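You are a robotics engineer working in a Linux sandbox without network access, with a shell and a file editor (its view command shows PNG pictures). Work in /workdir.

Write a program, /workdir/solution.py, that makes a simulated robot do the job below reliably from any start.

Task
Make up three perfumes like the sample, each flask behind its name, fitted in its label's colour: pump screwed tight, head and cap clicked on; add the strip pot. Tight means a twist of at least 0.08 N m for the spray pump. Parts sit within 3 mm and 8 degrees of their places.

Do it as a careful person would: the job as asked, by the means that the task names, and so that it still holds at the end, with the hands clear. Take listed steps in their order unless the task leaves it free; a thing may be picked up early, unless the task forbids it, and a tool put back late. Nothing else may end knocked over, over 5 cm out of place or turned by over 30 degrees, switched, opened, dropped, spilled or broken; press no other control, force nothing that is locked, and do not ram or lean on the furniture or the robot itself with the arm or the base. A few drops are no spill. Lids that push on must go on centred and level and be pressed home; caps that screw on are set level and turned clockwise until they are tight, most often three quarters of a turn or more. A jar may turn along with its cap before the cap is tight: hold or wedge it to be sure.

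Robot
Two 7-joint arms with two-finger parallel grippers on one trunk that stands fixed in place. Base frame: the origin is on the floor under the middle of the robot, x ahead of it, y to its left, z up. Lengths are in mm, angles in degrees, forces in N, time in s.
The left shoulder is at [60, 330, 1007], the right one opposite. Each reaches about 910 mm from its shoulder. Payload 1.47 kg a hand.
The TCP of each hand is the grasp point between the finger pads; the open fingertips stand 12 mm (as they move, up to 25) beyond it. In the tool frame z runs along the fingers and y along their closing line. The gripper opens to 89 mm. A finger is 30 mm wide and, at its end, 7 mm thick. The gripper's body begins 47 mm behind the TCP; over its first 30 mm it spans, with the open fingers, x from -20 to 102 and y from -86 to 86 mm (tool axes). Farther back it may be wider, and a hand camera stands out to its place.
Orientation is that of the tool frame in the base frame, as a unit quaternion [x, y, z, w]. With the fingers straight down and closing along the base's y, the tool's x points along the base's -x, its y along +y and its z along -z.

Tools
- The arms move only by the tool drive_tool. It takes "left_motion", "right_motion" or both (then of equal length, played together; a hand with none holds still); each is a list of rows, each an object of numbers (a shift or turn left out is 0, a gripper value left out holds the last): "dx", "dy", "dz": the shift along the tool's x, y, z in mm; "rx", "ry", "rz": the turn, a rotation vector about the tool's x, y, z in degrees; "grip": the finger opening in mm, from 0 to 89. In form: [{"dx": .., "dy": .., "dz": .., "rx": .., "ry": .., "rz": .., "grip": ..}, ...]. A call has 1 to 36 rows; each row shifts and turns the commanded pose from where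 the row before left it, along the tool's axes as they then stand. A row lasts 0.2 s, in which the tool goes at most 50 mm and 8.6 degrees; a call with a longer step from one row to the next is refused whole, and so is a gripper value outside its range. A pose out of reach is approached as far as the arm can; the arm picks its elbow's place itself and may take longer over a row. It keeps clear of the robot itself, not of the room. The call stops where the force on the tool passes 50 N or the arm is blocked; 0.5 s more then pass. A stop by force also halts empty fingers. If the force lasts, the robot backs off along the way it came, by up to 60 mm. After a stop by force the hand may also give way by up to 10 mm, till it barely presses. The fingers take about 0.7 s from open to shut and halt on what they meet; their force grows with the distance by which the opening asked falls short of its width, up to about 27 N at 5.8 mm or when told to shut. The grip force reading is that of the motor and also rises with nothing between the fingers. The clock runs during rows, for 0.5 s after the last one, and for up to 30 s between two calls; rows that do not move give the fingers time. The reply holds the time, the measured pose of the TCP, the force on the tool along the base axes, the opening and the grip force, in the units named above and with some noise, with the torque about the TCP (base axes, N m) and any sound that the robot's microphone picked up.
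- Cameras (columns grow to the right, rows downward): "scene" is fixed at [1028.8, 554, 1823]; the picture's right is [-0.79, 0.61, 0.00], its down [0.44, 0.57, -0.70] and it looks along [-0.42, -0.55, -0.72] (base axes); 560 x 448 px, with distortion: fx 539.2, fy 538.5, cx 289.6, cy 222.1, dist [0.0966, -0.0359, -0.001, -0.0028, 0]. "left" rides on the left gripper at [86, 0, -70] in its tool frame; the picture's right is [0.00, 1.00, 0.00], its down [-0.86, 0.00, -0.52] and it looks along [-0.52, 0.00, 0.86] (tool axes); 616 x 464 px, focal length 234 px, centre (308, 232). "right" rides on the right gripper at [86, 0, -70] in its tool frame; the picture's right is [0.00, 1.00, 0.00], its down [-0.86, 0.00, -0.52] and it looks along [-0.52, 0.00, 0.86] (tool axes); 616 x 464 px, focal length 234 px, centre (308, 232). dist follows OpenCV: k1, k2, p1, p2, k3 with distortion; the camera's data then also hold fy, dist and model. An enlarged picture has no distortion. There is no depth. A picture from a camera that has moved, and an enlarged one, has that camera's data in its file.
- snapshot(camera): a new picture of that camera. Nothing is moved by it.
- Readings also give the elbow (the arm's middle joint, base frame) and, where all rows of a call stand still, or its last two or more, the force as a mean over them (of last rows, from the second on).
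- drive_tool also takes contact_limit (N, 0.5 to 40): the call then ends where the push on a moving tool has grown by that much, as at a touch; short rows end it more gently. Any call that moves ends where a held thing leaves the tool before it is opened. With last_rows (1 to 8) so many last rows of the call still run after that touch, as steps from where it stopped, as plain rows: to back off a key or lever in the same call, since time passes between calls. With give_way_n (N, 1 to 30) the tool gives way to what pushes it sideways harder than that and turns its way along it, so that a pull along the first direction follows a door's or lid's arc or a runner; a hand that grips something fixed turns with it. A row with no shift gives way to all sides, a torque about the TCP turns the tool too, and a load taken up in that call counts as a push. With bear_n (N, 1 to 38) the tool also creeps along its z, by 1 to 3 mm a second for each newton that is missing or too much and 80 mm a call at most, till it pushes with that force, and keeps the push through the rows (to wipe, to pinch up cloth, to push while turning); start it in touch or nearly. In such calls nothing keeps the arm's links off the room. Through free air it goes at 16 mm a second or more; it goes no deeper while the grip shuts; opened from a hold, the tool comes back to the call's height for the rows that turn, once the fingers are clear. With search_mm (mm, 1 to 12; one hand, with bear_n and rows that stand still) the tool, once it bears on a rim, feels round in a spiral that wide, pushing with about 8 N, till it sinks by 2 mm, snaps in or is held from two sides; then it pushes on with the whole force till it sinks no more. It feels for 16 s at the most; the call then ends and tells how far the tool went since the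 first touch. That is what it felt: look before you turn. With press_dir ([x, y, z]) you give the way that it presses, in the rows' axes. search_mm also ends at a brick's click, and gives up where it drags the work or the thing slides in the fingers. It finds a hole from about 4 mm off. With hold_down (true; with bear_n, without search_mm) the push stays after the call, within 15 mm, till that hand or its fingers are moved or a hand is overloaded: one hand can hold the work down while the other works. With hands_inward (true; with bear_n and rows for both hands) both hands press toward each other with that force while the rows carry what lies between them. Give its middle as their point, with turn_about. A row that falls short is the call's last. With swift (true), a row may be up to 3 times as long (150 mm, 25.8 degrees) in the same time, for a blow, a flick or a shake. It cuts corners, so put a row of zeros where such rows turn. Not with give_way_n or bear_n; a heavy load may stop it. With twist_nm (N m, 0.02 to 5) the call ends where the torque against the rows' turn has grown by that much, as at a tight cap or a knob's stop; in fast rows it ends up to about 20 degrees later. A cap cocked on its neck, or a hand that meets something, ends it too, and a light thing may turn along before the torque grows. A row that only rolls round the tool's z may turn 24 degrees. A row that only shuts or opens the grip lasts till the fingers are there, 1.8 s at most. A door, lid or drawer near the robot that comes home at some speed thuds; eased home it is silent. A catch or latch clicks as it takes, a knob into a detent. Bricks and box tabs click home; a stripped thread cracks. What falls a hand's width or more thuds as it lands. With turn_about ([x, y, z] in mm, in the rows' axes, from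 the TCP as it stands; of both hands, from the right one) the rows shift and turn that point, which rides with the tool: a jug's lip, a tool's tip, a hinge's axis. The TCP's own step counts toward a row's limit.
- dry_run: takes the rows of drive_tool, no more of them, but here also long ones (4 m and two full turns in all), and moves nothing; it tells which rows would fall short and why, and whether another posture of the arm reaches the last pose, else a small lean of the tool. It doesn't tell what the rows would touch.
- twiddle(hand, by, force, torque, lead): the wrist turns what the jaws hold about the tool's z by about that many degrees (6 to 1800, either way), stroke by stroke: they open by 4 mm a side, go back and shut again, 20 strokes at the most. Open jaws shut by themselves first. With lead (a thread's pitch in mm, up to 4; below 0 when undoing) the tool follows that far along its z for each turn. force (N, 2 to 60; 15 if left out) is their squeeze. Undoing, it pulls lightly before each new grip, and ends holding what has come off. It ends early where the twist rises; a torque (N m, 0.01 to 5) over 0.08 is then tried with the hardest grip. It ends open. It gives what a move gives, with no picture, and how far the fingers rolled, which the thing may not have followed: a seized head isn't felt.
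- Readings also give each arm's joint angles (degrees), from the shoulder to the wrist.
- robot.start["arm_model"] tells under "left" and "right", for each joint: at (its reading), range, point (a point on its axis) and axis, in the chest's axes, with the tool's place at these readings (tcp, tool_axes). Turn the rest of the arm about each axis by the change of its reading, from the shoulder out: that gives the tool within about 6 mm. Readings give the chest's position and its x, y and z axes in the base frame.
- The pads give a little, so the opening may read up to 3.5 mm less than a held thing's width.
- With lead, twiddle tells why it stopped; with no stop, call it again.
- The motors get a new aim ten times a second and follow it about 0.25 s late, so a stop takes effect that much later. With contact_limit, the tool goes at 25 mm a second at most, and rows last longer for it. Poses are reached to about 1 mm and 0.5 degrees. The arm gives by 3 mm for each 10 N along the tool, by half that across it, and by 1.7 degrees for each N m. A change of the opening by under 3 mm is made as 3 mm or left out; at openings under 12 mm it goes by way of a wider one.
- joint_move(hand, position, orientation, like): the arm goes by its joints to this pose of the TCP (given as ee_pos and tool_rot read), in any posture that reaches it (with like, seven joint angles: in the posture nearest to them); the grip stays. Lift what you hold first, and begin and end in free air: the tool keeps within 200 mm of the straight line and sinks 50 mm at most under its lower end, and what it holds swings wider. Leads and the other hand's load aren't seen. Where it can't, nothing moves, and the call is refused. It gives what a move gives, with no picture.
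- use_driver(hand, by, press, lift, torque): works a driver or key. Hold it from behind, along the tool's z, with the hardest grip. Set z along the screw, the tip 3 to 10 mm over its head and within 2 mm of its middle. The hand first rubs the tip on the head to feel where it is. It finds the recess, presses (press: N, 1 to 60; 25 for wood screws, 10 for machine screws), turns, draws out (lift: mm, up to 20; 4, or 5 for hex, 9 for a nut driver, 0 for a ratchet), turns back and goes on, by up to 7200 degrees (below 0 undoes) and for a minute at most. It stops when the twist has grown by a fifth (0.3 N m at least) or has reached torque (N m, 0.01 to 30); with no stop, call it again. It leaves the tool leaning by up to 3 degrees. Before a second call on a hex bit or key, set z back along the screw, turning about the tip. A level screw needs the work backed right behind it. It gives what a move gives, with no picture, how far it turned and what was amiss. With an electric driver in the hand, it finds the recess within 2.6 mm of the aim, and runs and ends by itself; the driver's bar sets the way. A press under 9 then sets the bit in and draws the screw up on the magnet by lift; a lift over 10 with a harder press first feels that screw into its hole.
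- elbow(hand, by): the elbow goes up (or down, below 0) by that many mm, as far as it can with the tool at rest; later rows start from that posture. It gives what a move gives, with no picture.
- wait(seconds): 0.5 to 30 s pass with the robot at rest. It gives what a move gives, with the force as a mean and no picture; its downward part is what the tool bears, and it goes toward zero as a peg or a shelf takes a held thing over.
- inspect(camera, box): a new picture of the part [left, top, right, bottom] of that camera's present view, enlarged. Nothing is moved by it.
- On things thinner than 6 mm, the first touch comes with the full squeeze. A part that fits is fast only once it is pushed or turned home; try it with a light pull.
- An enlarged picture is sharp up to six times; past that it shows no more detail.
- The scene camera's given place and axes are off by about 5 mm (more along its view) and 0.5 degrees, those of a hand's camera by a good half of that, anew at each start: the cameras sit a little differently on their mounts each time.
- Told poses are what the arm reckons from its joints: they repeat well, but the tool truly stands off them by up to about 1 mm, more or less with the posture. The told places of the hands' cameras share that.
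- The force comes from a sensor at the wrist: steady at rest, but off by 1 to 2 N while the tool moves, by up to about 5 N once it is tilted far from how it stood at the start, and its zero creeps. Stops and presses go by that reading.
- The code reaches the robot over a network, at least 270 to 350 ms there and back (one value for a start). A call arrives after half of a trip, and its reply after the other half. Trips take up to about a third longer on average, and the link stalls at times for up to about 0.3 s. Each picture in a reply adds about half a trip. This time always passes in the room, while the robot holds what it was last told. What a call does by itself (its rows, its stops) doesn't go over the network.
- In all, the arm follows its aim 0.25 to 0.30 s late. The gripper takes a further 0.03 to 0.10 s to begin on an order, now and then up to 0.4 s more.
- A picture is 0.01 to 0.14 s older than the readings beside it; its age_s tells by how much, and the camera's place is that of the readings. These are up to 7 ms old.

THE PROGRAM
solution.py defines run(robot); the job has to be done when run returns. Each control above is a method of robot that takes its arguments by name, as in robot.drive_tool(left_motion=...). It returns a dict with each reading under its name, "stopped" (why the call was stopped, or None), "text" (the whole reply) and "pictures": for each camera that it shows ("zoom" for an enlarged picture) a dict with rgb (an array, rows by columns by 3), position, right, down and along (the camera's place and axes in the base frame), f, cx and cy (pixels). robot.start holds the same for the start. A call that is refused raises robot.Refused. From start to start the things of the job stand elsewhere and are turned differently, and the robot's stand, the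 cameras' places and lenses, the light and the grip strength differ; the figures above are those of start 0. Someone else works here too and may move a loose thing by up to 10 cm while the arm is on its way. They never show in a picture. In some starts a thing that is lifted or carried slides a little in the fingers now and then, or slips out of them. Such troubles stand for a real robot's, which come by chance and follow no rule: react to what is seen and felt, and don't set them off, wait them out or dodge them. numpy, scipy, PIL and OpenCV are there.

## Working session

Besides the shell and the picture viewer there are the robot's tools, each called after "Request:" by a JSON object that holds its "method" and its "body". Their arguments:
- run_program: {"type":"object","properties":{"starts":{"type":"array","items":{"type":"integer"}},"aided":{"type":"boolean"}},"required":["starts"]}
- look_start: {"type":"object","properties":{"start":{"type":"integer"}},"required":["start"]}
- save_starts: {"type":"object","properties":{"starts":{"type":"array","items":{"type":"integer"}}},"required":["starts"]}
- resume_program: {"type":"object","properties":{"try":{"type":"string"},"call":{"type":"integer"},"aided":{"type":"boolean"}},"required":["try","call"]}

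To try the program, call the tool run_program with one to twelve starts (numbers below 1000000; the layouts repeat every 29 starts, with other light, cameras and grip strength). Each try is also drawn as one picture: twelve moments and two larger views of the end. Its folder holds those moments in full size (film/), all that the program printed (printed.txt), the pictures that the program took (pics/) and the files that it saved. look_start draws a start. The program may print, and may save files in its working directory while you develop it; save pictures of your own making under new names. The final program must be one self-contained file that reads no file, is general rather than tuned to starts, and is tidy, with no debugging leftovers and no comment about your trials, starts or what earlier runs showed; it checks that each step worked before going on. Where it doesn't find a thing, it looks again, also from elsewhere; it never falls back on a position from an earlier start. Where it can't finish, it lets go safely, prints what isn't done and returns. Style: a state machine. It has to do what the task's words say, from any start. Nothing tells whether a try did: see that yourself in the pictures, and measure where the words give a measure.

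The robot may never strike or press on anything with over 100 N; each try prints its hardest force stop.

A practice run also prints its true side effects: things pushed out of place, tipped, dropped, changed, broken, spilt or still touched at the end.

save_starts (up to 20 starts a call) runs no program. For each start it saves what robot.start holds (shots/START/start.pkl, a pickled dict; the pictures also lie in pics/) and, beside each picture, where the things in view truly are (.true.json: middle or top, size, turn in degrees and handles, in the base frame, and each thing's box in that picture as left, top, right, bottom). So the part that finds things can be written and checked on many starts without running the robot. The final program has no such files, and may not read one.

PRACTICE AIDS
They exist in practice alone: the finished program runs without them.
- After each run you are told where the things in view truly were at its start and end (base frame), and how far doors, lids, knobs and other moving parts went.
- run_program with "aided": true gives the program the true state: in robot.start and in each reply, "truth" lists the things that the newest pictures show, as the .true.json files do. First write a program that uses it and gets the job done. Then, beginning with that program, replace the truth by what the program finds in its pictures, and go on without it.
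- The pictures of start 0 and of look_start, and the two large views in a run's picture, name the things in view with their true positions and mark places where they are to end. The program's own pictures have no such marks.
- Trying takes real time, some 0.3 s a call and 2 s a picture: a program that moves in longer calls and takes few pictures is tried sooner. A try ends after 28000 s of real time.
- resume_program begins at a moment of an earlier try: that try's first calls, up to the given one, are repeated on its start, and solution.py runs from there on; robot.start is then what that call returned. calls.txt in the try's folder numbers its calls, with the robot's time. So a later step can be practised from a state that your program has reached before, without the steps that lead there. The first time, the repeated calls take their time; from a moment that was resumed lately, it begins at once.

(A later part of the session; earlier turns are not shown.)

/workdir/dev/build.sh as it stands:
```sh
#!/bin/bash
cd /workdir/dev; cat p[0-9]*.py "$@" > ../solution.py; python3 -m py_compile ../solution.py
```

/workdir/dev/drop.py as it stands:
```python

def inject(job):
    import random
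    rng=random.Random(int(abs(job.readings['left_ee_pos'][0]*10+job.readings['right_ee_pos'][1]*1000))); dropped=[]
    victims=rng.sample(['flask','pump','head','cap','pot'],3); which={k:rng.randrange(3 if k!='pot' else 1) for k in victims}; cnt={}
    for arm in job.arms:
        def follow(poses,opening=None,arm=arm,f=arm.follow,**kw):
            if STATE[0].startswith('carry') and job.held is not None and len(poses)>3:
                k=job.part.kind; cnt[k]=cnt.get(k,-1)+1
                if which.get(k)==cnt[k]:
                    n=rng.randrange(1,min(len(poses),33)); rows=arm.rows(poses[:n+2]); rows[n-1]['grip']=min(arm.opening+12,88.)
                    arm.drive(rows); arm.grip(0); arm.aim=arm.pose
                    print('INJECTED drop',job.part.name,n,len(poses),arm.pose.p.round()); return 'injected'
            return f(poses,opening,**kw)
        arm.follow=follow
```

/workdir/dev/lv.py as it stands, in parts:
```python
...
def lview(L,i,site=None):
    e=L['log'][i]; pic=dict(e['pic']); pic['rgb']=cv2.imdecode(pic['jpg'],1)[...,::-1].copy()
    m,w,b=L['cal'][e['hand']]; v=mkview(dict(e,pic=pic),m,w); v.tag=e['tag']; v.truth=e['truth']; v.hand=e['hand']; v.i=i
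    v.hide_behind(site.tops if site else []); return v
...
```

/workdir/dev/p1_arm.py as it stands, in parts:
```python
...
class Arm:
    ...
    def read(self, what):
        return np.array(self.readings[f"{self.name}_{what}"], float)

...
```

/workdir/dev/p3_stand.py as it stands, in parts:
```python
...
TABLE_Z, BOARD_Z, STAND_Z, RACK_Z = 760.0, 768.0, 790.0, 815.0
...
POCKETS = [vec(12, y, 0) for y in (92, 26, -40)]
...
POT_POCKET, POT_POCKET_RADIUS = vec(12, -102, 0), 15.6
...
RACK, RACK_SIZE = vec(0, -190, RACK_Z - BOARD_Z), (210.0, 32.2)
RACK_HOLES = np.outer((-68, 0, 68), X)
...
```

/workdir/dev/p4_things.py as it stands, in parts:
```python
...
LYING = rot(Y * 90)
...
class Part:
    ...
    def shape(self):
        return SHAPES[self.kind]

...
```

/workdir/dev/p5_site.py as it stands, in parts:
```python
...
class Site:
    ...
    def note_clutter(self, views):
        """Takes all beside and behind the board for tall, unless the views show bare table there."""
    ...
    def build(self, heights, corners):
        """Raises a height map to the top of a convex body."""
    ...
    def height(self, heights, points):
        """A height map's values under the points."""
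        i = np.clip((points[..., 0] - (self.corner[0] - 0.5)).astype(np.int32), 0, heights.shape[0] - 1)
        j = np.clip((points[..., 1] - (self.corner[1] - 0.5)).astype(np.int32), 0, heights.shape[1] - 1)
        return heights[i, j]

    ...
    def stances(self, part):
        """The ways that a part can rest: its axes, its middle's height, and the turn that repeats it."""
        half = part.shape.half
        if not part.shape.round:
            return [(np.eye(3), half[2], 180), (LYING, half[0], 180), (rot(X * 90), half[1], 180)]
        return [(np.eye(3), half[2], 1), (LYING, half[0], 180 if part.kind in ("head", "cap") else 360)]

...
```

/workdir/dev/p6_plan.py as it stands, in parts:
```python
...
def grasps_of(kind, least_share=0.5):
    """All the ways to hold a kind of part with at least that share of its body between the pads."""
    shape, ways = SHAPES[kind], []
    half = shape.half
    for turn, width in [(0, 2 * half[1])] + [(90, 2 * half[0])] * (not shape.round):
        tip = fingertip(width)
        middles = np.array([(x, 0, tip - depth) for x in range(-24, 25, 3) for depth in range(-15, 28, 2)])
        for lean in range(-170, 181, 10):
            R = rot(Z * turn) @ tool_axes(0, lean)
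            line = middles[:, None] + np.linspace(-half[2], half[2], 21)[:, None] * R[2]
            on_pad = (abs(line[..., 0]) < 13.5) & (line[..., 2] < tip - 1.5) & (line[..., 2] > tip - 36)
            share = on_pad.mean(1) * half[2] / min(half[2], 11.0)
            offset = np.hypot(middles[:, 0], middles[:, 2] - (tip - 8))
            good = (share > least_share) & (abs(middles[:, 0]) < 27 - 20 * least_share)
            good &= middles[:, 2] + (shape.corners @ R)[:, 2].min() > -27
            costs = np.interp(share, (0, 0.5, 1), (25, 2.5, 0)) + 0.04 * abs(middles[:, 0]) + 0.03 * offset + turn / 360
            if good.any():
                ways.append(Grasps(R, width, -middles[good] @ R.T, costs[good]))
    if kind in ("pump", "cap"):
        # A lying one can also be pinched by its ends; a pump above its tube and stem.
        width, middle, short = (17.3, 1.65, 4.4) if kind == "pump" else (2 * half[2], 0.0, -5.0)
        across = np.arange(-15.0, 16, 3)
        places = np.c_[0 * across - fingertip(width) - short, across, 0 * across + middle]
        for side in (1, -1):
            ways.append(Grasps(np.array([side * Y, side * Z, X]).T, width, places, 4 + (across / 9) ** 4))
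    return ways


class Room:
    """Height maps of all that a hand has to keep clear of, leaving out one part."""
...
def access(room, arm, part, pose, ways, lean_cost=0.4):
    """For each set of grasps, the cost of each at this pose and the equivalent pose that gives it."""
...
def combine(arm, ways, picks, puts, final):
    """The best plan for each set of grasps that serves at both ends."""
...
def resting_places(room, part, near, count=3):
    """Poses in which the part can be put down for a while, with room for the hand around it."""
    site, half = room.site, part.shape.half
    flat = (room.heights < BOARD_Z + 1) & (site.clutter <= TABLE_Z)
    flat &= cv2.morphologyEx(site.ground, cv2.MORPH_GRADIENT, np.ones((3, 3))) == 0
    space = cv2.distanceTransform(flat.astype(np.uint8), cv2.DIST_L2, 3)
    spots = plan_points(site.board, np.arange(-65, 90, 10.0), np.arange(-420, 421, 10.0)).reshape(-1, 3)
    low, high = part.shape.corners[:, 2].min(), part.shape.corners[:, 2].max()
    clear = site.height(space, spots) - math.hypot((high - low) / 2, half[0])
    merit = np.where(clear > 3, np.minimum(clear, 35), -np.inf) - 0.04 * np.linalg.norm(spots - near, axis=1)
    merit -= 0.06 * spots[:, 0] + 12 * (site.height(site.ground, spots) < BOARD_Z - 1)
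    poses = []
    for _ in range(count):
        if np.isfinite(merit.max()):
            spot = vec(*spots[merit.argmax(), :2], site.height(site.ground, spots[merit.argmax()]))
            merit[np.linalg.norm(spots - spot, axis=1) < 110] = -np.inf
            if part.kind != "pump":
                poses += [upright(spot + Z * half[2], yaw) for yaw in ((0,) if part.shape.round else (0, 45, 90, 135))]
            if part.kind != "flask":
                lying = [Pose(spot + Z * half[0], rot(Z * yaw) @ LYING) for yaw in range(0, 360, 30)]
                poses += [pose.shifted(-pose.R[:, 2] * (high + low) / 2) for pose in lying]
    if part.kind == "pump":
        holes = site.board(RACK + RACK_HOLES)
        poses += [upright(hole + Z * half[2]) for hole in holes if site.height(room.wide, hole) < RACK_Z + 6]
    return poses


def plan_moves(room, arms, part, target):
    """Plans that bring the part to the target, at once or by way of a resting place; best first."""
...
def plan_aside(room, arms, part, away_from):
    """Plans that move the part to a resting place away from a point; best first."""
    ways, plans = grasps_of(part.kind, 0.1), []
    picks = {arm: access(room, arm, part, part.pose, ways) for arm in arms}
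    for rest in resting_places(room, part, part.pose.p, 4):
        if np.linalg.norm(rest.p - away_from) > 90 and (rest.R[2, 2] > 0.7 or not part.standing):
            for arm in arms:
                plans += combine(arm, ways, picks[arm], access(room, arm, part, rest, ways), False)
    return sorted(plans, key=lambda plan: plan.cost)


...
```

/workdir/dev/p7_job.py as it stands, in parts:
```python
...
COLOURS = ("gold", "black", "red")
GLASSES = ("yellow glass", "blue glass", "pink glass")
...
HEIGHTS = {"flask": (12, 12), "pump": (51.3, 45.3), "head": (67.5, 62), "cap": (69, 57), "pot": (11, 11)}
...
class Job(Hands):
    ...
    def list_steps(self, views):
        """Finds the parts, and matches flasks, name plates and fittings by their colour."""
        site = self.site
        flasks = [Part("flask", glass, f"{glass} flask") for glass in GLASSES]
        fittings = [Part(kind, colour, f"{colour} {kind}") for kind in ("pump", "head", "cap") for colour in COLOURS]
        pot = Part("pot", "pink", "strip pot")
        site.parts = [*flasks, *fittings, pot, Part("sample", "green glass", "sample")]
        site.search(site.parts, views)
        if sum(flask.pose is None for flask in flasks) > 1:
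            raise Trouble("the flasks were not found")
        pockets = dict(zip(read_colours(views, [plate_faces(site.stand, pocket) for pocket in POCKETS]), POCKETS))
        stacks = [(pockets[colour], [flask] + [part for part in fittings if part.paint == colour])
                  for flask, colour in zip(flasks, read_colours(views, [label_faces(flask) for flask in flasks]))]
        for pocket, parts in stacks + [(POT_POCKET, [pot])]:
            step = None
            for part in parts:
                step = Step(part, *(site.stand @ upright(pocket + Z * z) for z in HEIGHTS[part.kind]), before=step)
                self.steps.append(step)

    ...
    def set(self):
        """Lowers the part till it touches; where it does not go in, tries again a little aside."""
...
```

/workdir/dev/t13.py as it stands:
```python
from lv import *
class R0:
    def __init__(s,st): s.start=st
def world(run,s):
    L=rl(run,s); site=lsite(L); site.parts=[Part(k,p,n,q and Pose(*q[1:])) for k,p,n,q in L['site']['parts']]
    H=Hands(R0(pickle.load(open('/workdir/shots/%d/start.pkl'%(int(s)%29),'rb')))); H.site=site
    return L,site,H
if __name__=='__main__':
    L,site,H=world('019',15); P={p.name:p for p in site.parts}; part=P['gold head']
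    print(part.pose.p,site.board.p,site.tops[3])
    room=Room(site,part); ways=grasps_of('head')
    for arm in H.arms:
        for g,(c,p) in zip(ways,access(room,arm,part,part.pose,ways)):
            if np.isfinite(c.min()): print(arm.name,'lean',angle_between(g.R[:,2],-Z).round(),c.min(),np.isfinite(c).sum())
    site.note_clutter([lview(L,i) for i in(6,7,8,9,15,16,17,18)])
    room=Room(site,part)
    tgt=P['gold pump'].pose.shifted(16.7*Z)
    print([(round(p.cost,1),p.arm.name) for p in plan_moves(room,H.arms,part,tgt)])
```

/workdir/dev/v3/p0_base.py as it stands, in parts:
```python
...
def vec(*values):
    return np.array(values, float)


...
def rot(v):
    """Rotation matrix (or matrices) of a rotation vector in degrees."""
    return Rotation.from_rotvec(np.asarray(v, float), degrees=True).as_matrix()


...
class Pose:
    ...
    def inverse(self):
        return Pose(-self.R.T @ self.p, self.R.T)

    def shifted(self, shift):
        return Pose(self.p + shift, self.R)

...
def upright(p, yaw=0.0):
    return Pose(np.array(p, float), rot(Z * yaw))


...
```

```bash
cd /workdir/dev; cat > mc.py <<'E'
from t13 import *
run,s,seed,N=sys.argv[1],sys.argv[2],int(sys.argv[3]),int(sys.argv[4])
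L,site,H=world(run,s); rng=np.random.default_rng(seed)
site.note_clutter([lview(L,i) for i in(6,7,8,9,15,16,17,18)])
P={p.name:p for p in site.parts}; b=site.board; G=dict(zip(COLOURS,GLASSES)); order=list(HEIGHTS)
home={}; start={}
for k,c in enumerate(COLOURS):
    names=[G[c]+' flask']+[c+' '+n for n in('pump','head','cap')]
    for n,kind,xy,z in zip(names,order,(((0,70,-70)[k],190),((68,-68,0)[k],-190),((-78,-28,22)[k],-255),((70,0,-70)[k],268)),(26,54,6,18)):
        home[n]=[site.stand@upright(POCKETS[k]+Z*h) for h in HEIGHTS[kind]]; start[n]=b@upright(vec(*xy,z))
home['strip pot']=[site.stand@upright(POT_POCKET+Z*11)]*2; start['strip pot']=b@upright(vec(50,-300,25))
names=sorted(home,key=lambda n:order.index(P[n].kind)); res=[]; tot=0
while len(res)<N:
    i=rng.integers(13); part=P[names[i]]
    for j,n in enumerate(names): P[n].pose=home[n][1] if j<i else start[n]
    t=rng.uniform(); c=start[part.name].p*(1-t)+home[part.name][0].p*t+np.r_[rng.normal(0,30,2),0]
    st=[(a,l) for a,l,_ in site.stances(part)]
    if part.kind=='pump': st=st[1:]
    if part.kind in('head','cap'): st.append((rot(X*180),st[0][1]))
    a,l=st[rng.integers(len(st))]; room=Room(site,part); g=site.height(site.ground,c)
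    pose=Pose(vec(*c[:2],g+l),rot(Z*rng.uniform(0,360))@a); pts=pose(part.shape.corners)
    m=np.zeros_like(room.heights); [site.build(m,pose(p.corners)) for p in part.shape.pieces]
    if g<BOARD_Z-1 or (room.heights[m>0]>g+1).any(): continue
    if g>BOARD_Z+1 and (site.height(site.ground,pose(part.shape.pieces[0].corners))<g-1).mean()>0.3: continue
    gap=cv2.distanceTransform((room.heights<=g+1).astype(np.uint8),cv2.DIST_L2,3)[m>0].min(); tot+=1
    if gap>30: continue
    part.pose=pose; t0=time.time()
    pl=plan_moves(room,H.arms,part,home[part.name][part.kind in('head','cap')]); how='direct' if pl and pl[0].final else 'rest'
    if not pl: pl=plan_aside(room,H.arms,part,pose.p); how='aside' if pl else 'NONE'
    res.append(how)
    print(part.name,'up%.0f'%pose.R[2,2],b.inverse()(pose.p).round(),'gap %.0f'%gap,how,'%.0f'%(pl[0].cost if pl else 0),'%.0fs'%(time.time()-t0),flush=True)
print('TOTAL',tot,{h:res.count(h) for h in set(res)})
E
export OMP_NUM_THREADS=1 OPENBLAS_NUM_THREADS=1; (python mc.py 020 142 1 70 > /tmp/mc1.txt 2>&1 & python mc.py 020 116 2 70 > /tmp/mc2.txt 2>&1; wait); cat /tmp/mc1.txt /tmp/mc2.txt | grep "NONE\|aside\|TOTAL\|Error"
```

```text
yellow glass flask up0 [ 36. 193.  19.] gap 4 aside 21 7s
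red head up-1 [  1. -89.  28.] gap 22 NONE 0 8s
red head up0 [ -2. -11.  29.] gap 1 NONE 0 14s
black head up-1 [ -58. -156.    6.] gap 11 NONE 0 8s
black head up0 [ 48. -45.   7.] gap 9 NONE 0 12s
red head up0 [  56. -277.    7.] gap 2 NONE 0 12s
red head up-1 [-34. -61.  28.] gap 4 NONE 0 8s
gold head up0 [ -49. -225.    7.] gap 10 aside 29 12s
pink glass flask up0 [-48. 157.  19.] gap 4 aside 36 7s
blue glass flask up0 [ 55. 110.  13.] gap 4 NONE 0 7s
black head up-1 [ 11. -48.  28.] gap 2 NONE 0 8s
gold pump up0 [-4. -8. 33.] gap 1 NONE 0 12s
TOTAL 123 {'aside': 3, 'rest': 26, 'NONE': 9, 'direct': 32}
blue glass flask up0 [ 36. 174.  19.] gap 25 NONE 0 7s
gold head up0 [-34.   6.  29.] gap 3 NONE 0 12s
yellow glass flask up0 [-33. 156.  19.] gap 6 NONE 0 7s
black head up0 [  -8. -214.    7.] gap 1 NONE 0 10s
gold head up-1 [ -18. -227.    6.] gap 13 NONE 0 6s
red head up0 [  19. -216.    7.] gap 2 NONE 0 10s
gold head up-1 [-29.  -8.  28.] gap 7 NONE 0 7s
red head up-1 [  58. -148.    6.] gap 18 NONE 0 7s
yellow glass flask up0 [  7. 221.  13.] gap 8 NONE 0 7s
gold head up1 [ -53. -217.    6.] gap 4 aside 15 6s
gold head up-1 [-21. -94.  28.] gap 27 NONE 0 7s
red head up1 [  48. -164.    6.] gap 3 aside 16 6s
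blue glass flask up0 [ 60. 162.  19.] gap 22 NONE 0 7s
black head up-1 [ -14. -144.    6.] gap 7 NONE 0 7s
gold head up-1 [-6. 64. 28.] gap 2 NONE 0 7s
red pump up0 [ -50. -156.   11.] gap 2 NONE 0 11s
black head up-1 [17. 95. 28.] gap 8 NONE 0 7s
pink glass flask up0 [-101.  117.   13.] gap 8 NONE 0 9s
blue glass flask up0 [ 52. 169.  13.] gap 30 NONE 0 7s
TOTAL 118 {'aside': 2, 'rest': 21, 'direct': 30, 'NONE': 17}
```

```bash
cd /workdir/dev; python - <<'E'
def sub(f,a,b):
    s=open(f).read(); assert s.count(a)==1,(f,a,s.count(a)); open(f,'w').write(s.replace(a,b))
f='p6_plan.py'
sub(f,'''    if kind in ("pump", "cap"):''','''    if kind in ("pump", "head", "cap"):''')
sub(f,'''            if part.kind != "pump":
                poses += [upright(spot + Z * half[2], yaw) for yaw in ((0,) if part.shape.round else (0, 45, 90, 135))]
            if part.kind != "flask":
                lying = [Pose(spot + Z * half[0], rot(Z * yaw) @ LYING) for yaw in range(0, 360, 30)]
                poses += [pose.shifted(-pose.R[:, 2] * (high + low) / 2) for pose in lying]
    if part.kind == "pump":
        holes = site.board(RACK + RACK_HOLES)
        poses += [upright(hole + Z * half[2]) for hole in holes if site.height(room.wide, hole) < RACK_Z + 6]
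    return poses
''','''            for axes, lift, period in site.stances(part):
                if axes[2, 2] < 0.7:
                    lying = [Pose(spot + Z * lift, rot(Z * yaw) @ axes) for yaw in range(0, 360, 30)]
                    poses += [pose.shifted(-pose.R[:, 2] * (high + low) / 2) for pose in lying]
                elif part.kind != "pump":
                    poses += [upright(spot + Z * lift, yaw) for yaw in range(0, period, 45)]
    # The rack's holes take a pump; on its top, a level hand has room to lay down a head.
    if part.kind == "pump":
        poses += [site.board @ upright(RACK + hole + Z * half[2]) for hole in RACK_HOLES]
    if part.kind == "head":
        poses += [site.board @ Pose(RACK + hole / 2 + Z * half[0], rot(Z * yaw) @ LYING)
                  for hole in RACK_HOLES[::2] for yaw in (90, -90)]
    return [pose for pose in poses if site.height(room.wide, pose.p) < pose.p[2]]
''')
E
export OMP_NUM_THREADS=1 OPENBLAS_NUM_THREADS=1; (python mc.py 020 142 1 70 > /tmp/mc1.txt 2>&1 & python mc.py 020 116 2 70 > /tmp/mc2.txt 2>&1; wait); cat /tmp/mc1.txt /tmp/mc2.txt | grep "NONE\|aside\|TOTAL\|Error"
```

```text
yellow glass flask up0 [ 36. 193.  19.] gap 4 aside 21 30s
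red head up0 [ -2. -11.  29.] gap 1 NONE 0 15s
black head up-1 [ -58. -156.    6.] gap 11 NONE 0 8s
gold head up0 [ -49. -225.    7.] gap 10 aside 29 13s
gold pump up0 [-4. -8. 33.] gap 1 NONE 0 10s
TOTAL 123 {'NONE': 3, 'rest': 34, 'aside': 2, 'direct': 31}
yellow glass flask up0 [-33. 156.  19.] gap 6 aside 4 28s
gold head up-1 [ -18. -227.    6.] gap 13 NONE 0 7s
red head up0 [  19. -216.    7.] gap 2 NONE 0 11s
gold head up-1 [-29.  -8.  28.] gap 7 NONE 0 7s
gold head up1 [ -53. -217.    6.] gap 4 aside 15 7s
red head up1 [  48. -164.    6.] gap 3 aside 16 7s
black head up-1 [ -14. -144.    6.] gap 7 NONE 0 7s
gold head up-1 [-6. 64. 28.] gap 2 NONE 0 7s
red pump up0 [ -50. -156.   11.] gap 2 NONE 0 11s
TOTAL 118 {'rest': 31, 'aside': 3, 'direct': 30, 'NONE': 6}
```

```bash
cd /workdir/dev; python - <<'E'
def sub(f,a,b):
    s=open(f).read(); assert s.count(a)==1,(f,a,s.count(a)); open(f,'w').write(s.replace(a,b))
f='p6_plan.py'
sub(f,'''            for arm in arms:
                plans += combine(arm, ways, picks[arm], access(room, arm, part, rest, ways), False)
''','''            rest = Pose(rest.p, part.pose.R) if part.standing else rest
            for arm in arms:
                plans += combine(arm, ways, picks[arm], access(room, arm, part, rest, ways), False)
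''')
sub('drop.py','''    import random
''','''    import random
    globals()['MAX_TRIES']=7
''')
E
awk 'length>120{print FILENAME":"FNR": "length}' p[0-9]*.py; ./build.sh dbg.py drop.py
```

```text
p5_site.py:115: 154
p7_job.py:304: 140
```

Request:
{"method": "run_program", "body": {"starts": [55,2,3,5,7,12,19,22,13,8], "aided": true}}

```text
start 55: the program ran to its end; ended at 1249 s after 691 calls; force stops 0; side effects: none; picture: runs/021_start55/film.png
truly, at the start (base frame, mm): iris flask middle [616.0, 140.0, 799.0], turned -75.0 degrees; cedar flask middle [686.0, 140.0, 799.0], turned -110.0 degrees; rose flask middle [546.0, 140.0, 799.0], turned -82.0 degrees; strip pot middle [674.0, -340.0, 809.0], turned -85.0 degrees; spray pump middle [683.0, -240.0, 805.0], turned -90.0 degrees; spray head middle [537.0, -305.0, 774.0], turned -90.0 degrees; flask cap middle [686.0, 218.0, 786.0], turned -90.0 degrees; spray pump middle [529.0, -218.0, 779.0], turned 35.0 degrees; spray head middle [587.0, -305.0, 774.0], turned -90.0 degrees; flask cap middle [616.0, 218.0, 786.0], turned -90.0 degrees; spray pump middle [615.0, -240.0, 805.0], turned -90.0 degrees; spray head middle [637.0, -305.0, 774.0], turned -90.0 degrees; flask cap middle [536.0, 221.0, 782.0], turned -107.0 degrees
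truly, at the end (base frame, mm): iris flask middle [605.0, 41.0, 807.0], turned -91.0 degrees; cedar flask middle [604.0, -25.0, 807.0], turned 90.0 degrees; rose flask middle [605.0, -90.0, 807.0], turned -90.0 degrees; strip pot middle [605.0, -152.0, 817.0], turned 117.0 degrees; spray pump middle [605.0, 41.0, 819.0], turned -25.0 degrees; spray head middle [605.0, 41.0, 852.0], turned 33.0 degrees; flask cap middle [605.0, 41.0, 847.0], turned -134.0 degrees; spray pump middle [604.0, -25.0, 819.0], turned -136.0 degrees; flask cap middle [604.0, -25.0, 847.0], turned -33.0 degrees; spray pump middle [605.0, -90.0, 819.0], turned -27.0 degrees; flask cap middle [605.0, -90.0, 847.0], turned -46.0 degrees
truly, parts that move: palette lid turns from 0 (shut) to 115 (open) degrees: -0 at the start, -0 to -0 on the way, -0 at the end; right bench drawer slides from 0 (shut) to 280 (open) mm: 0 at the start, 0 to 0 on the way, 0 at the end; left bench drawer slides from 0 (shut) to 280 (open) mm: 0 at the start, 0 to 0 on the way, 0 at the end; face brush head turns from 0 (shut) to 360 (open) degrees: 0 at the start, 0 to 0 on the way, 0 at the end
INJECTED drop black head 5 15 [ 593. -212.  897.]
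[357] carry: the right hand was stopped: injected
INJECTED drop gold cap 5 10 [644. 129. 913.]
[447] carry: the left hand was stopped: injected
INJECTED drop strip pot 6 15 [ 638. -248.  886.]
[613] carry: the right hand was stopped: injected
done: three perfumes and the strip pot are on the stand
calls 691 t 1249.3 cpu 89

start 2: the program ran to its end; ended at 1678 s after 899 calls; force stops 0; side effects: none; picture: runs/021_start2/film.png
truly, at the start (base frame, mm): iris flask middle [715.0, 90.0, 799.0], turned -75.0 degrees; cedar flask middle [799.0, 93.0, 799.0], turned -9.0 degrees; rose flask middle [645.0, 90.0, 799.0], turned -82.0 degrees; strip pot middle [633.0, -393.0, 809.0], turned 82.0 degrees; spray pump middle [784.0, -290.0, 805.0], turned -90.0 degrees; spray head middle [638.0, -355.0, 774.0], turned -90.0 degrees; flask cap middle [785.0, 168.0, 786.0], turned -90.0 degrees; spray pump middle [648.0, -290.0, 805.0], turned -90.0 degrees; spray head middle [688.0, -355.0, 774.0], turned -90.0 degrees; flask cap middle [734.0, 171.0, 782.0], turned -144.0 degrees; spray pump middle [716.0, -290.0, 805.0], turned -90.0 degrees; spray head middle [738.0, -355.0, 774.0], turned -90.0 degrees; flask cap middle [641.0, 151.0, 782.0], turned 174.0 degrees
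truly, at the end (base frame, mm): iris flask middle [705.0, -9.0, 807.0], turned -90.0 degrees; cedar flask middle [705.0, -75.0, 807.0], turned 90.0 degrees; rose flask middle [705.0, -141.0, 807.0], turned -90.0 degrees; strip pot middle [704.0, -203.0, 817.0], turned -131.0 degrees; spray pump middle [705.0, -9.0, 819.0], turned -88.0 degrees; spray head middle [705.0, -9.0, 852.0], turned -164.0 degrees; flask cap middle [705.0, -9.0, 847.0], turned -150.0 degrees; spray pump middle [705.0, -75.0, 819.0], turned -161.0 degrees; spray head middle [705.0, -75.0, 852.0], turned 24.0 degrees; flask cap middle [761.0, -49.0, 783.0], turned 26.0 degrees; spray pump middle [705.0, -141.0, 819.0], turned 26.0 degrees; flask cap middle [705.0, -141.0, 847.0], turned -101.0 degrees
truly, parts that move: palette lid turns from 0 (shut) to 115 (open) degrees: -0 at the start, -0 to -0 on the way, -0 at the end; right bench drawer slides from 0 (shut) to 280 (open) mm: 0 at the start, 0 to 0 on the way, 0 at the end; face brush head turns from 0 (shut) to 360 (open) degrees: 0 at the start, 0 to 0 on the way, 0 at the end; left bench drawer slides from 0 (shut) to 280 (open) mm: 0 at the start, 0 to 0 on the way, 0 at the end
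[75] carry: the left hand was stopped: stopped in row 5 (left hand): the held thing left the tool; the commanded pose is now the measured one
INJECTED drop blue glass flask 9 18 [737.  -6. 881.]
[119] carry: the left hand was stopped: injected
[477] carry: the right hand was stopped: stopped in row 11 (right hand): the held thing left the tool; the commanded pose is now the measured one
INJECTED drop red head 10 25 [ 724. -264.  896.]
[520] carry: the right hand was stopped: injected
[601] pick: the black head is not where it was seen
INJECTED drop black cap 26 34 [690. -45. 922.]
[726] carry: the left hand was stopped: injected
plan: there is no way to take the black cap now
plan: there is no way to take the black cap now
plan: there is no way to take the black cap now
plan: there is no way to take the black cap now
plan: there is no way to take the black cap now
plan: there is no way to take the black cap now
not done: black cap
calls 899 t 1678.2 cpu 224

start 3: the program ran to its end; ended at 1451 s after 809 calls; force stops 0; side effects: none; picture: runs/021_start3/film.png
truly, at the start (base frame, mm): iris flask middle [666.0, 190.0, 799.0], turned -75.0 degrees; cedar flask middle [720.0, 209.0, 799.0], turned 30.0 degrees; rose flask middle [596.0, 190.0, 799.0], turned -82.0 degrees; strip pot middle [674.0, -367.0, 801.0], turned 82.0 degrees; spray pump middle [733.0, -190.0, 805.0], turned -90.0 degrees; spray head middle [580.0, -240.0, 774.0], turned 156.0 degrees; flask cap middle [736.0, 268.0, 786.0], turned -90.0 degrees; spray pump middle [597.0, -190.0, 805.0], turned -90.0 degrees; spray head middle [640.0, -240.0, 774.0], turned -26.0 degrees; flask cap middle [662.0, 287.0, 782.0], turned 9.0 degrees; spray pump middle [665.0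, -190.0, 805.0], turned -90.0 degrees; spray head middle [687.0, -255.0, 774.0], turned -90.0 degrees; flask cap middle [582.0, 279.0, 782.0], turned -157.0 degrees; perfume stand middle [642.0, 0.0, 779.0], turned -90.0 degrees; craft board middle [665.0, 0.0, 787.0], turned -90.0 degrees; sample spray middle [753.0, 32.0, 818.0], turned -90.0 degrees
truly, at the end (base frame, mm): iris flask middle [656.0, 92.0, 807.0], turned -90.0 degrees; cedar flask middle [656.0, 25.0, 807.0], turned -90.0 degrees; rose flask middle [655.0, -40.0, 807.0], turned 90.0 degrees; strip pot middle [654.0, -103.0, 817.0], turned 112.0 degrees; spray pump middle [656.0, 92.0, 819.0], turned -115.0 degrees; spray head middle [656.0, 92.0, 852.0], turned -101.0 degrees; flask cap middle [656.0, 92.0, 847.0], turned 157.0 degrees; spray pump middle [656.0, 25.0, 819.0], turned -45.0 degrees; flask cap middle [656.0, 25.0, 847.0], turned 101.0 degrees; spray pump middle [655.0, -40.0, 819.0], turned -57.0 degrees; flask cap middle [655.0, -40.0, 847.0], turned 137.0 degrees
truly, parts that move: palette lid turns from 0 (shut) to 115 (open) degrees: -0 at the start, -0 to -0 on the way, -0 at the end; right bench drawer slides from 0 (shut) to 280 (open) mm: 0 at the start, 0 to 0 on the way, 0 at the end; face brush head turns from 0 (shut) to 360 (open) degrees: 0 at the start, 0 to 0 on the way, 0 at the end; left bench drawer slides from 0 (shut) to 280 (open) mm: 0 at the start, 0 to 0 on the way, 0 at the end
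INJECTED drop blue glass flask 14 15 [651.  27. 854.]
[93] carry: the left hand was stopped: injected
[181] set: the pink glass flask does not go to its place
INJECTED drop black pump 9 15 [637. -21. 926.]
[330] carry: the right hand was stopped: injected
INJECTED drop gold head 12 20 [635.  -3. 898.]
[512] carry: the right hand was stopped: injected
done: three perfumes and the strip pot are on the stand
calls 809 t 1450.6 cpu 122

start 5: the program ran to its end; ended at 1190 s after 703 calls; force stops 0; side effects: pf pump black on the floor; picture: runs/021_start5/film.png
truly, at the start (base frame, mm): iris flask middle [597.0, 178.0, 799.0], turned 142.0 degrees; cedar flask middle [702.0, 171.0, 799.0], turned 103.0 degrees; rose flask middle [546.0, 190.0, 799.0], turned -82.0 degrees; strip pot middle [533.0, -298.0, 809.0], turned 101.0 degrees; spray pump middle [683.0, -190.0, 805.0], turned -90.0 degrees; spray head middle [571.0, -265.0, 774.0], turned 73.0 degrees; flask cap middle [686.0, 268.0, 786.0], turned -90.0 degrees; spray pump middle [547.0, -190.0, 805.0], turned -90.0 degrees; spray head middle [606.0, -268.0, 774.0], turned -105.0 degrees; flask cap middle [616.0, 268.0, 786.0], turned -90.0 degrees; spray pump middle [615.0, -190.0, 805.0], turned -90.0 degrees; spray head middle [637.0, -255.0, 774.0], turned -90.0 degrees; flask cap middle [546.0, 268.0, 786.0], turned -90.0 degrees; perfume stand middle [592.0, 0.0, 779.0], turned -90.0 degrees; craft board middle [615.0, 0.0, 787.0], turned -90.0 degrees; sample spray middle [703.0, 32.0, 818.0], turned -90.0 degrees
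truly, at the end (base frame, mm): iris flask middle [605.0, 92.0, 807.0], turned 90.0 degrees; cedar flask middle [605.0, 26.0, 807.0], turned -90.0 degrees; rose flask middle [605.0, -41.0, 807.0], turned -90.0 degrees; strip pot middle [604.0, -103.0, 817.0], turned -172.0 degrees; spray pump middle [605.0, 92.0, 819.0], turned -121.0 degrees; spray head middle [605.0, 92.0, 852.0], turned 2.0 degrees; flask cap middle [605.0, 92.0, 847.0], turned -47.0 degrees; spray pump middle [451.0, 392.0, 10.0], turned 4.0 degrees; spray head middle [606.0, -268.0, 774.0], turned -105.0 degrees; flask cap middle [616.0, 268.0, 786.0], turned -90.0 degrees; spray pump middle [605.0, -41.0, 819.0], turned -89.0 degrees; flask cap middle [605.0, -41.0, 847.0], turned -131.0 degrees
truly, parts that move: palette lid turns from 0 (shut) to 115 (open) degrees: -0 at the start, -0 to -0 on the way, -0 at the end; right bench drawer slides from 0 (shut) to 280 (open) mm: 0 at the start, 0 to 0 on the way, 0 at the end; face brush head turns from 0 (shut) to 360 (open) degrees: 0 at the start, 0 to 0 on the way, 0 at the end; left bench drawer slides from 0 (shut) to 280 (open) mm: 0 at the start, 0 to 0 on the way, 0 at the end
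INJECTED drop blue glass flask 10 12 [600.  26. 853.]
[95] carry: the left hand was stopped: injected
plan: there is no way to take the pink glass flask now
INJECTED drop black pump 8 11 [596.  -5. 924.]
[254] carry: the right hand was stopped: injected
look: the black pump is not where it was seen
look: the black pump is not where it was seen
INJECTED drop gold cap 6 10 [633. 150. 916.]
[568] carry: the left hand was stopped: injected
not done: black pump, black head, black cap
calls 703 t 1189.6 cpu 148

start 7: the program ran to its end; ended at 2192 s after 1297 calls; force stops 0; side effects: none; picture: runs/021_start7/film.png
truly, at the start (base frame, mm): iris flask middle [666.0, 140.0, 799.0], turned -75.0 degrees; cedar flask middle [736.0, 140.0, 799.0], turned -110.0 degrees; rose flask middle [596.0, 140.0, 799.0], turned -82.0 degrees; strip pot middle [776.0, -410.0, 801.0], turned 166.0 degrees; spray pump middle [733.0, -240.0, 805.0], turned -90.0 degrees; spray head middle [601.0, -288.0, 774.0], turned 63.0 degrees; flask cap middle [736.0, 218.0, 786.0], turned -90.0 degrees; spray pump middle [597.0, -240.0, 805.0], turned -90.0 degrees; spray head middle [637.0, -305.0, 774.0], turned -90.0 degrees; flask cap middle [657.0, 233.0, 782.0], turned -97.0 degrees; spray pump middle [665.0, -240.0, 805.0], turned -90.0 degrees; spray head middle [687.0, -305.0, 774.0], turned -90.0 degrees; flask cap middle [596.0, 218.0, 786.0], turned -90.0 degrees; perfume stand middle [642.0, -50.0, 779.0], turned -90.0 degrees
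truly, at the end (base frame, mm): iris flask middle [655.0, 42.0, 807.0], turned -90.0 degrees; cedar flask middle [656.0, -24.0, 807.0], turned -90.0 degrees; rose flask middle [655.0, -90.0, 807.0], turned -90.0 degrees; strip pot middle [600.0, -460.0, 802.0], turned -12.0 degrees; spray pump middle [655.0, 42.0, 819.0], turned -85.0 degrees; flask cap middle [655.0, 42.0, 847.0], turned -165.0 degrees; spray pump middle [656.0, -24.0, 819.0], turned -164.0 degrees; flask cap middle [656.0, -24.0, 847.0], turned 94.0 degrees; spray pump middle [649.0, -167.0, 791.0], turned 159.0 degrees; spray head middle [687.0, -305.0, 774.0], turned -90.0 degrees; flask cap middle [572.0, 141.0, 786.0], turned -93.0 degrees
truly, parts that move: palette lid turns from 0 (shut) to 115 (open) degrees: -0 at the start, -0 to -0 on the way, -0 at the end; right bench drawer slides from 0 (shut) to 280 (open) mm: 0 at the start, 0 to 0 on the way, 0 at the end; face brush head turns from 0 (shut) to 360 (open) degrees: 0 at the start, 0 to 0 on the way, 0 at the end; left bench drawer slides from 0 (shut) to 280 (open) mm: 0 at the start, 0 to 0 on the way, 0 at the end
INJECTED drop red pump 6 14 [ 661. -180.  925.]
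[261] carry: the right hand was stopped: injected
look: the red pump is not where it was seen
look: the red pump is not where it was seen
[387] pick: the red pump is not where it was seen
[426] pick: the red pump is not between the fingers
look: the red pump is not where it was seen
INJECTED drop black cap 7 19 [656. 140. 926.]
[579] carry: the left hand was stopped: injected
[715] set: the strip pot does not go to its place
[807] set: the strip pot does not go to its place
[895] set: the strip pot does not go to its place
[987] set: the strip pot does not go to its place
[1076] set: the strip pot does not go to its place
[1167] set: the strip pot does not go to its place
[1258] set: the strip pot does not go to its place
not done: red pump, red head, red cap, strip pot
calls 1297 t 2191.8 cpu 218

start 12: the program ran to its end; ended at 2592 s after 1528 calls; force stops 0; side effects: none; picture: runs/021_start12/film.png
truly, at the start (base frame, mm): iris flask middle [665.0, 190.0, 799.0], turned -75.0 degrees; cedar flask middle [735.0, 190.0, 799.0], turned -110.0 degrees; rose flask middle [595.0, 190.0, 799.0], turned -82.0 degrees; strip pot middle [562.0, 0.0, 809.0], turned -37.0 degrees; spray pump middle [734.0, -190.0, 805.0], turned -90.0 degrees; spray head middle [587.0, -240.0, 774.0], turned -159.0 degrees; flask cap middle [754.0, 258.0, 782.0], turned -107.0 degrees; spray pump middle [598.0, -190.0, 805.0], turned -90.0 degrees; spray head middle [638.0, -255.0, 774.0], turned -90.0 degrees; flask cap middle [665.0, 268.0, 786.0], turned -90.0 degrees; spray pump middle [666.0, -190.0, 805.0], turned -90.0 degrees; spray head middle [688.0, -255.0, 774.0], turned -90.0 degrees; flask cap middle [602.0, 252.0, 782.0], turned -179.0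 degrees; nail polish cap middle [810.0, 411.0, 799.0], turned -88.0 degrees; nail polish cap middle [812.0, 457.0, 799.0], turned -102.0 degrees
truly, at the end (base frame, mm): iris flask middle [656.0, 92.0, 807.0], turned -90.0 degrees; cedar flask middle [656.0, 27.0, 807.0], turned -90.0 degrees; rose flask middle [655.0, -40.0, 807.0], turned -90.0 degrees; strip pot middle [655.0, -101.0, 817.0], turned -123.0 degrees; spray pump middle [656.0, 92.0, 819.0], turned -120.0 degrees; flask cap middle [656.0, 92.0, 847.0], turned -133.0 degrees; spray pump middle [656.0, 27.0, 819.0], turned -163.0 degrees; spray head middle [656.0, 27.0, 852.0], turned -163.0 degrees; flask cap middle [609.0, -259.0, 786.0], turned 105.0 degrees; flask cap middle [655.0, -40.0, 847.0], turned -65.0 degrees
truly, parts that move: palette lid turns from 0 (shut) to 115 (open) degrees: -0 at the start, -0 to -0 on the way, -0 at the end; right bench drawer slides from 0 (shut) to 280 (open) mm: 0 at the start, 0 to 0 on the way, 0 at the end; face brush head turns from 0 (shut) to 360 (open) degrees: 0 at the start, 0 to 0 on the way, 0 at the end; left bench drawer slides from 0 (shut) to 280 (open) mm: 0 at the start, 0 to 0 on the way, 0 at the end
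INJECTED drop red pump 3 10 [ 663. -164.  926.]
[263] carry: the right hand was stopped: injected
[417] carry: the right hand was stopped: stopped in row 8 (right hand): the held thing left the tool; the commanded pose is now the measured one
[614] set: the red head does not go to its place
[696] look: the left hand fell short of its goal
INJECTED drop black cap 3 11 [661. 237. 915.]
[743] carry: the left hand was stopped: injected
[846] pick: the hand met something beside the gold cap
look: the black cap is not where it was seen
[991] set: the black cap does not go to its place
[1135] set: the black cap does not go to its place
[1231] set: the black cap does not go to its place
[1327] set: the black cap does not go to its place
[1420] set: the black cap does not go to its place
INJECTED drop strip pot 14 15 [ 655. -102.  862.]
[1472] carry: the right hand was stopped: injected
not done: black cap
calls 1528 t 2591.7 cpu 190

start 19: the program ran to its end; ended at 1275 s after 717 calls; force stops 0; side effects: none; picture: runs/021_start19/film.png
truly, at the start (base frame, mm): iris flask middle [666.0, 140.0, 799.0], turned -75.0 degrees; cedar flask middle [736.0, 140.0, 799.0], turned -110.0 degrees; rose flask middle [587.0, 132.0, 799.0], turned -58.0 degrees; strip pot middle [850.0, -247.0, 775.0], turned -94.0 degrees; spray pump middle [733.0, -240.0, 805.0], turned -90.0 degrees; spray head middle [590.0, -290.0, 774.0], turned -82.0 degrees; flask cap middle [736.0, 218.0, 786.0], turned -90.0 degrees; spray pump middle [597.0, -240.0, 805.0], turned -90.0 degrees; spray head middle [637.0, -305.0, 774.0], turned -90.0 degrees; flask cap middle [666.0, 218.0, 786.0], turned -90.0 degrees; spray pump middle [665.0, -240.0, 805.0], turned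 -90.0 degrees; spray head middle [684.0, -295.0, 774.0], turned -117.0 degrees; flask cap middle [583.0, 228.0, 782.0], turned -164.0 degrees; perfume stand middle [642.0, -50.0, 779.0], turned -90.0 degrees; craft board middle [665.0, -50.0, 787.0], turned -90.0 degrees; sample spray middle [752.0, -18.0, 818.0], turned -90.0 degrees
truly, at the end (base frame, mm): iris flask middle [655.0, 42.0, 807.0], turned -90.0 degrees; cedar flask middle [655.0, -24.0, 807.0], turned -90.0 degrees; rose flask middle [655.0, -89.0, 807.0], turned -90.0 degrees; strip pot middle [655.0, -152.0, 817.0], turned -43.0 degrees; spray pump middle [655.0, 42.0, 819.0], turned -58.0 degrees; spray head middle [655.0, 42.0, 852.0], turned 47.0 degrees; flask cap middle [655.0, 42.0, 847.0], turned 165.0 degrees; spray pump middle [655.0, -24.0, 819.0], turned -114.0 degrees; flask cap middle [655.0, -24.0, 847.0], turned 106.0 degrees; spray pump middle [655.0, -89.0, 819.0], turned -26.0 degrees; flask cap middle [655.0, -89.0, 847.0], turned 168.0 degrees
truly, parts that move: palette lid turns from 0 (shut) to 115 (open) degrees: -0 at the start, -0 to -0 on the way, -0 at the end; right bench drawer slides from 0 (shut) to 280 (open) mm: 0 at the start, 0 to 0 on the way, 0 at the end; left bench drawer slides from 0 (shut) to 280 (open) mm: 0 at the start, 0 to 0 on the way, 0 at the end; face brush head turns from 0 (shut) to 360 (open) degrees: 0 at the start, 0 to 0 on the way, 0 at the end
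INJECTED drop pink glass flask 1 14 [583. 129. 905.]
[113] carry: the right hand was stopped: injected
INJECTED drop black cap 1 14 [664. 220. 894.]
[451] carry: the left hand was stopped: injected
[545] carry: the left hand was stopped: stopped in row 9 (left hand): the held thing left the tool; the commanded pose is now the measured one
INJECTED drop strip pot 3 22 [ 824. -245.  913.]
[640] carry: the right hand was stopped: injected
done: three perfumes and the strip pot are on the stand
calls 717 t 1274.7 cpu 102

start 22: the program ran to its end; ended at 1595 s after 888 calls; force stops 0; side effects: pf bottle red on the floor; picture: runs/021_start22/film.png
truly, at the start (base frame, mm): iris flask middle [716.0, 140.0, 799.0], turned -75.0 degrees; cedar flask middle [767.0, 136.0, 799.0], turned 74.0 degrees; rose flask middle [633.0, 134.0, 799.0], turned 6.0 degrees; strip pot middle [734.0, -425.0, 775.0], turned 2.0 degrees; spray pump middle [783.0, -240.0, 805.0], turned -90.0 degrees; spray head middle [637.0, -305.0, 774.0], turned -90.0 degrees; flask cap middle [774.0, 232.0, 782.0], turned 116.0 degrees; spray pump middle [647.0, -240.0, 805.0], turned -90.0 degrees; spray head middle [687.0, -305.0, 774.0], turned -90.0 degrees; flask cap middle [698.0, 235.0, 782.0], turned 158.0 degrees; spray pump middle [715.0, -240.0, 805.0], turned -90.0 degrees; spray head middle [737.0, -285.0, 774.0], turned 41.0 degrees; flask cap middle [646.0, 218.0, 786.0], turned -90.0 degrees
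truly, at the end (base frame, mm): iris flask middle [705.0, 41.0, 807.0], turned -90.0 degrees; cedar flask middle [704.0, -24.0, 807.0], turned 92.0 degrees; rose flask middle [293.0, 52.0, 13.0], turned -47.0 degrees; strip pot middle [704.0, -152.0, 817.0], turned 56.0 degrees; spray pump middle [705.0, 41.0, 819.0], turned -89.0 degrees; spray head middle [705.0, 41.0, 852.0], turned -124.0 degrees; flask cap middle [705.0, 41.0, 847.0], turned 92.0 degrees; spray pump middle [704.0, -24.0, 819.0], turned -97.0 degrees; spray head middle [700.0, -86.0, 782.0], turned -129.0 degrees; flask cap middle [695.0, 234.0, 783.0], turned -158.0 degrees; spray pump middle [715.0, -240.0, 805.0], turned -90.0 degrees; flask cap middle [646.0, 218.0, 786.0], turned -90.0 degrees
truly, parts that move: palette lid turns from 0 (shut) to 115 (open) degrees: -0 at the start, -0 to -0 on the way, -0 at the end; right bench drawer slides from 0 (shut) to 280 (open) mm: 0 at the start, 0 to 0 on the way, 0 at the end; face brush head turns from 0 (shut) to 360 (open) degrees: 0 at the start, 0 to 0 on the way, 0 at the end
INJECTED drop pink glass flask 6 19 [651.  57. 902.]
[116] carry: the right hand was stopped: injected
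look: the pink glass flask is not where it was seen
[291] pick: the hand met something beside the pink glass flask
INJECTED drop black pump 1 11 [ 652. -244.  926.]
[418] carry: the right hand was stopped: injected
INJECTED drop black head 11 14 [707. -25. 896.]
[557] carry: the right hand was stopped: injected
look: the black head is not where it was seen
look: the black head is not where it was seen
look: the black head is not where it was seen
look: the black head is not where it was seen
[764] pick: the black head is not between the fingers
not done: black head, black cap, pink glass flask, red pump, red head, red cap
calls 888 t 1594.9 cpu 285

start 13: the program ran to its end; ended at 1280 s after 722 calls; force stops 0; side effects: none; picture: runs/021_start13/film.png
truly, at the start (base frame, mm): iris flask middle [653.0, 55.0, 799.0], turned 131.0 degrees; cedar flask middle [736.0, 40.0, 799.0], turned -110.0 degrees; rose flask middle [596.0, 40.0, 799.0], turned -82.0 degrees; strip pot middle [763.0, -466.0, 809.0], turned 25.0 degrees; spray pump middle [733.0, -340.0, 805.0], turned -90.0 degrees; spray head middle [572.0, -419.0, 774.0], turned -100.0 degrees; flask cap middle [736.0, 118.0, 786.0], turned -90.0 degrees; spray pump middle [597.0, -340.0, 805.0], turned -90.0 degrees; spray head middle [637.0, -405.0, 774.0], turned -90.0 degrees; flask cap middle [648.0, 124.0, 782.0], turned 51.0 degrees; spray pump middle [665.0, -340.0, 805.0], turned -90.0 degrees; spray head middle [687.0, -405.0, 774.0], turned -90.0 degrees; flask cap middle [583.0, 107.0, 782.0], turned 130.0 degrees; perfume stand middle [642.0, -150.0, 779.0], turned -90.0 degrees; craft board middle [665.0, -150.0, 787.0], turned -90.0 degrees; sample spray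 middle [752.0, -118.0, 818.0], turned -90.0 degrees
truly, at the end (base frame, mm): iris flask middle [656.0, -58.0, 807.0], turned 90.0 degrees; cedar flask middle [656.0, -124.0, 807.0], turned -90.0 degrees; rose flask middle [656.0, -190.0, 807.0], turned -90.0 degrees; strip pot middle [654.0, -252.0, 817.0], turned 137.0 degrees; spray pump middle [656.0, -58.0, 819.0], turned -138.0 degrees; flask cap middle [656.0, -58.0, 847.0], turned -84.0 degrees; spray pump middle [656.0, -124.0, 819.0], turned -138.0 degrees; flask cap middle [656.0, -124.0, 847.0], turned -176.0 degrees; spray pump middle [656.0, -190.0, 819.0], turned 118.0 degrees; flask cap middle [656.0, -190.0, 847.0], turned 167.0 degrees
truly, parts that move: palette lid turns from 0 (shut) to 115 (open) degrees: -0 at the start, -0 to -0 on the way, -0 at the end; right bench drawer slides from 0 (shut) to 280 (open) mm: 0 at the start, 0 to 0 on the way, 0 at the end; left bench drawer slides from 0 (shut) to 280 (open) mm: 0 at the start, 0 to 0 on the way, 0 at the end
INJECTED drop pink glass flask 6 14 [628. -91. 900.]
[122] carry: the right hand was stopped: injected
INJECTED drop red head 3 11 [ 683. -375.  896.]
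[408] carry: the right hand was stopped: injected
INJECTED drop gold cap 3 18 [728. 114. 911.]
[504] carry: the left hand was stopped: injected
done: three perfumes and the strip pot are on the stand
calls 722 t 1279.9 cpu 89

start 8: the program ran to its end; ended at 1380 s after 683 calls; force stops 0; side effects: none; picture: runs/021_start8/film.png
truly, at the start (base frame, mm): iris flask middle [665.0, 190.0, 799.0], turned -75.0 degrees; cedar flask middle [745.0, 194.0, 799.0], turned 107.0 degrees; rose flask middle [615.0, 206.0, 799.0], turned 78.0 degrees; strip pot middle [764.0, -363.0, 775.0], turned 4.0 degrees; spray pump middle [734.0, -190.0, 805.0], turned -90.0 degrees; spray head middle [588.0, -255.0, 774.0], turned -90.0 degrees; flask cap middle [735.0, 268.0, 786.0], turned -90.0 degrees; spray pump middle [598.0, -190.0, 805.0], turned -90.0 degrees; spray head middle [638.0, -255.0, 774.0], turned -90.0 degrees; flask cap middle [665.0, 268.0, 786.0], turned -90.0 degrees; spray pump middle [666.0, -190.0, 805.0], turned -90.0 degrees; spray head middle [685.0, -242.0, 774.0], turned -116.0 degrees; flask cap middle [603.0, 283.0, 783.0], turned 97.0 degrees; perfume stand middle [643.0, 0.0, 779.0], turned -90.0 degrees
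truly, at the end (base frame, mm): iris flask middle [655.0, 92.0, 807.0], turned -88.0 degrees; cedar flask middle [655.0, 27.0, 807.0], turned 90.0 degrees; rose flask middle [655.0, -40.0, 807.0], turned 91.0 degrees; strip pot middle [654.0, -103.0, 817.0], turned 171.0 degrees; spray pump middle [655.0, 92.0, 819.0], turned -71.0 degrees; spray head middle [629.0, 62.0, 796.0], turned -134.0 degrees; flask cap middle [736.0, 268.0, 786.0], turned -90.0 degrees; spray pump middle [655.0, 27.0, 819.0], turned -58.0 degrees; flask cap middle [655.0, 27.0, 847.0], turned -39.0 degrees; spray pump middle [655.0, -40.0, 819.0], turned 0.0 degrees; flask cap middle [655.0, -40.0, 847.0], turned -167.0 degrees
truly, parts that move: palette lid turns from 0 (shut) to 115 (open) degrees: -0 at the start, -0 to -0 on the way, -0 at the end; right bench drawer slides from 0 (shut) to 280 (open) mm: 0 at the start, 0 to 0 on the way, 0 at the end; left bench drawer slides from 0 (shut) to 280 (open) mm: 0 at the start, 0 to 0 on the way, 0 at the end
INJECTED drop blue glass flask 2 13 [741. 194. 902.]
[93] carry: the left hand was stopped: injected
INJECTED drop gold pump 6 13 [702. -64. 927.]
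[196] carry: the right hand was stopped: injected
INJECTED drop gold head 14 17 [661.  93. 898.]
[436] carry: the right hand was stopped: injected
plan: there is no way to take the gold head now
plan: there is no way to take the gold head now
plan: there is no way to take the gold head now
plan: there is no way to take the gold head now
plan: there is no way to take the gold head now
plan: there is no way to take the gold head now
not done: gold head, gold cap
calls 683 t 1379.4 cpu 198
```

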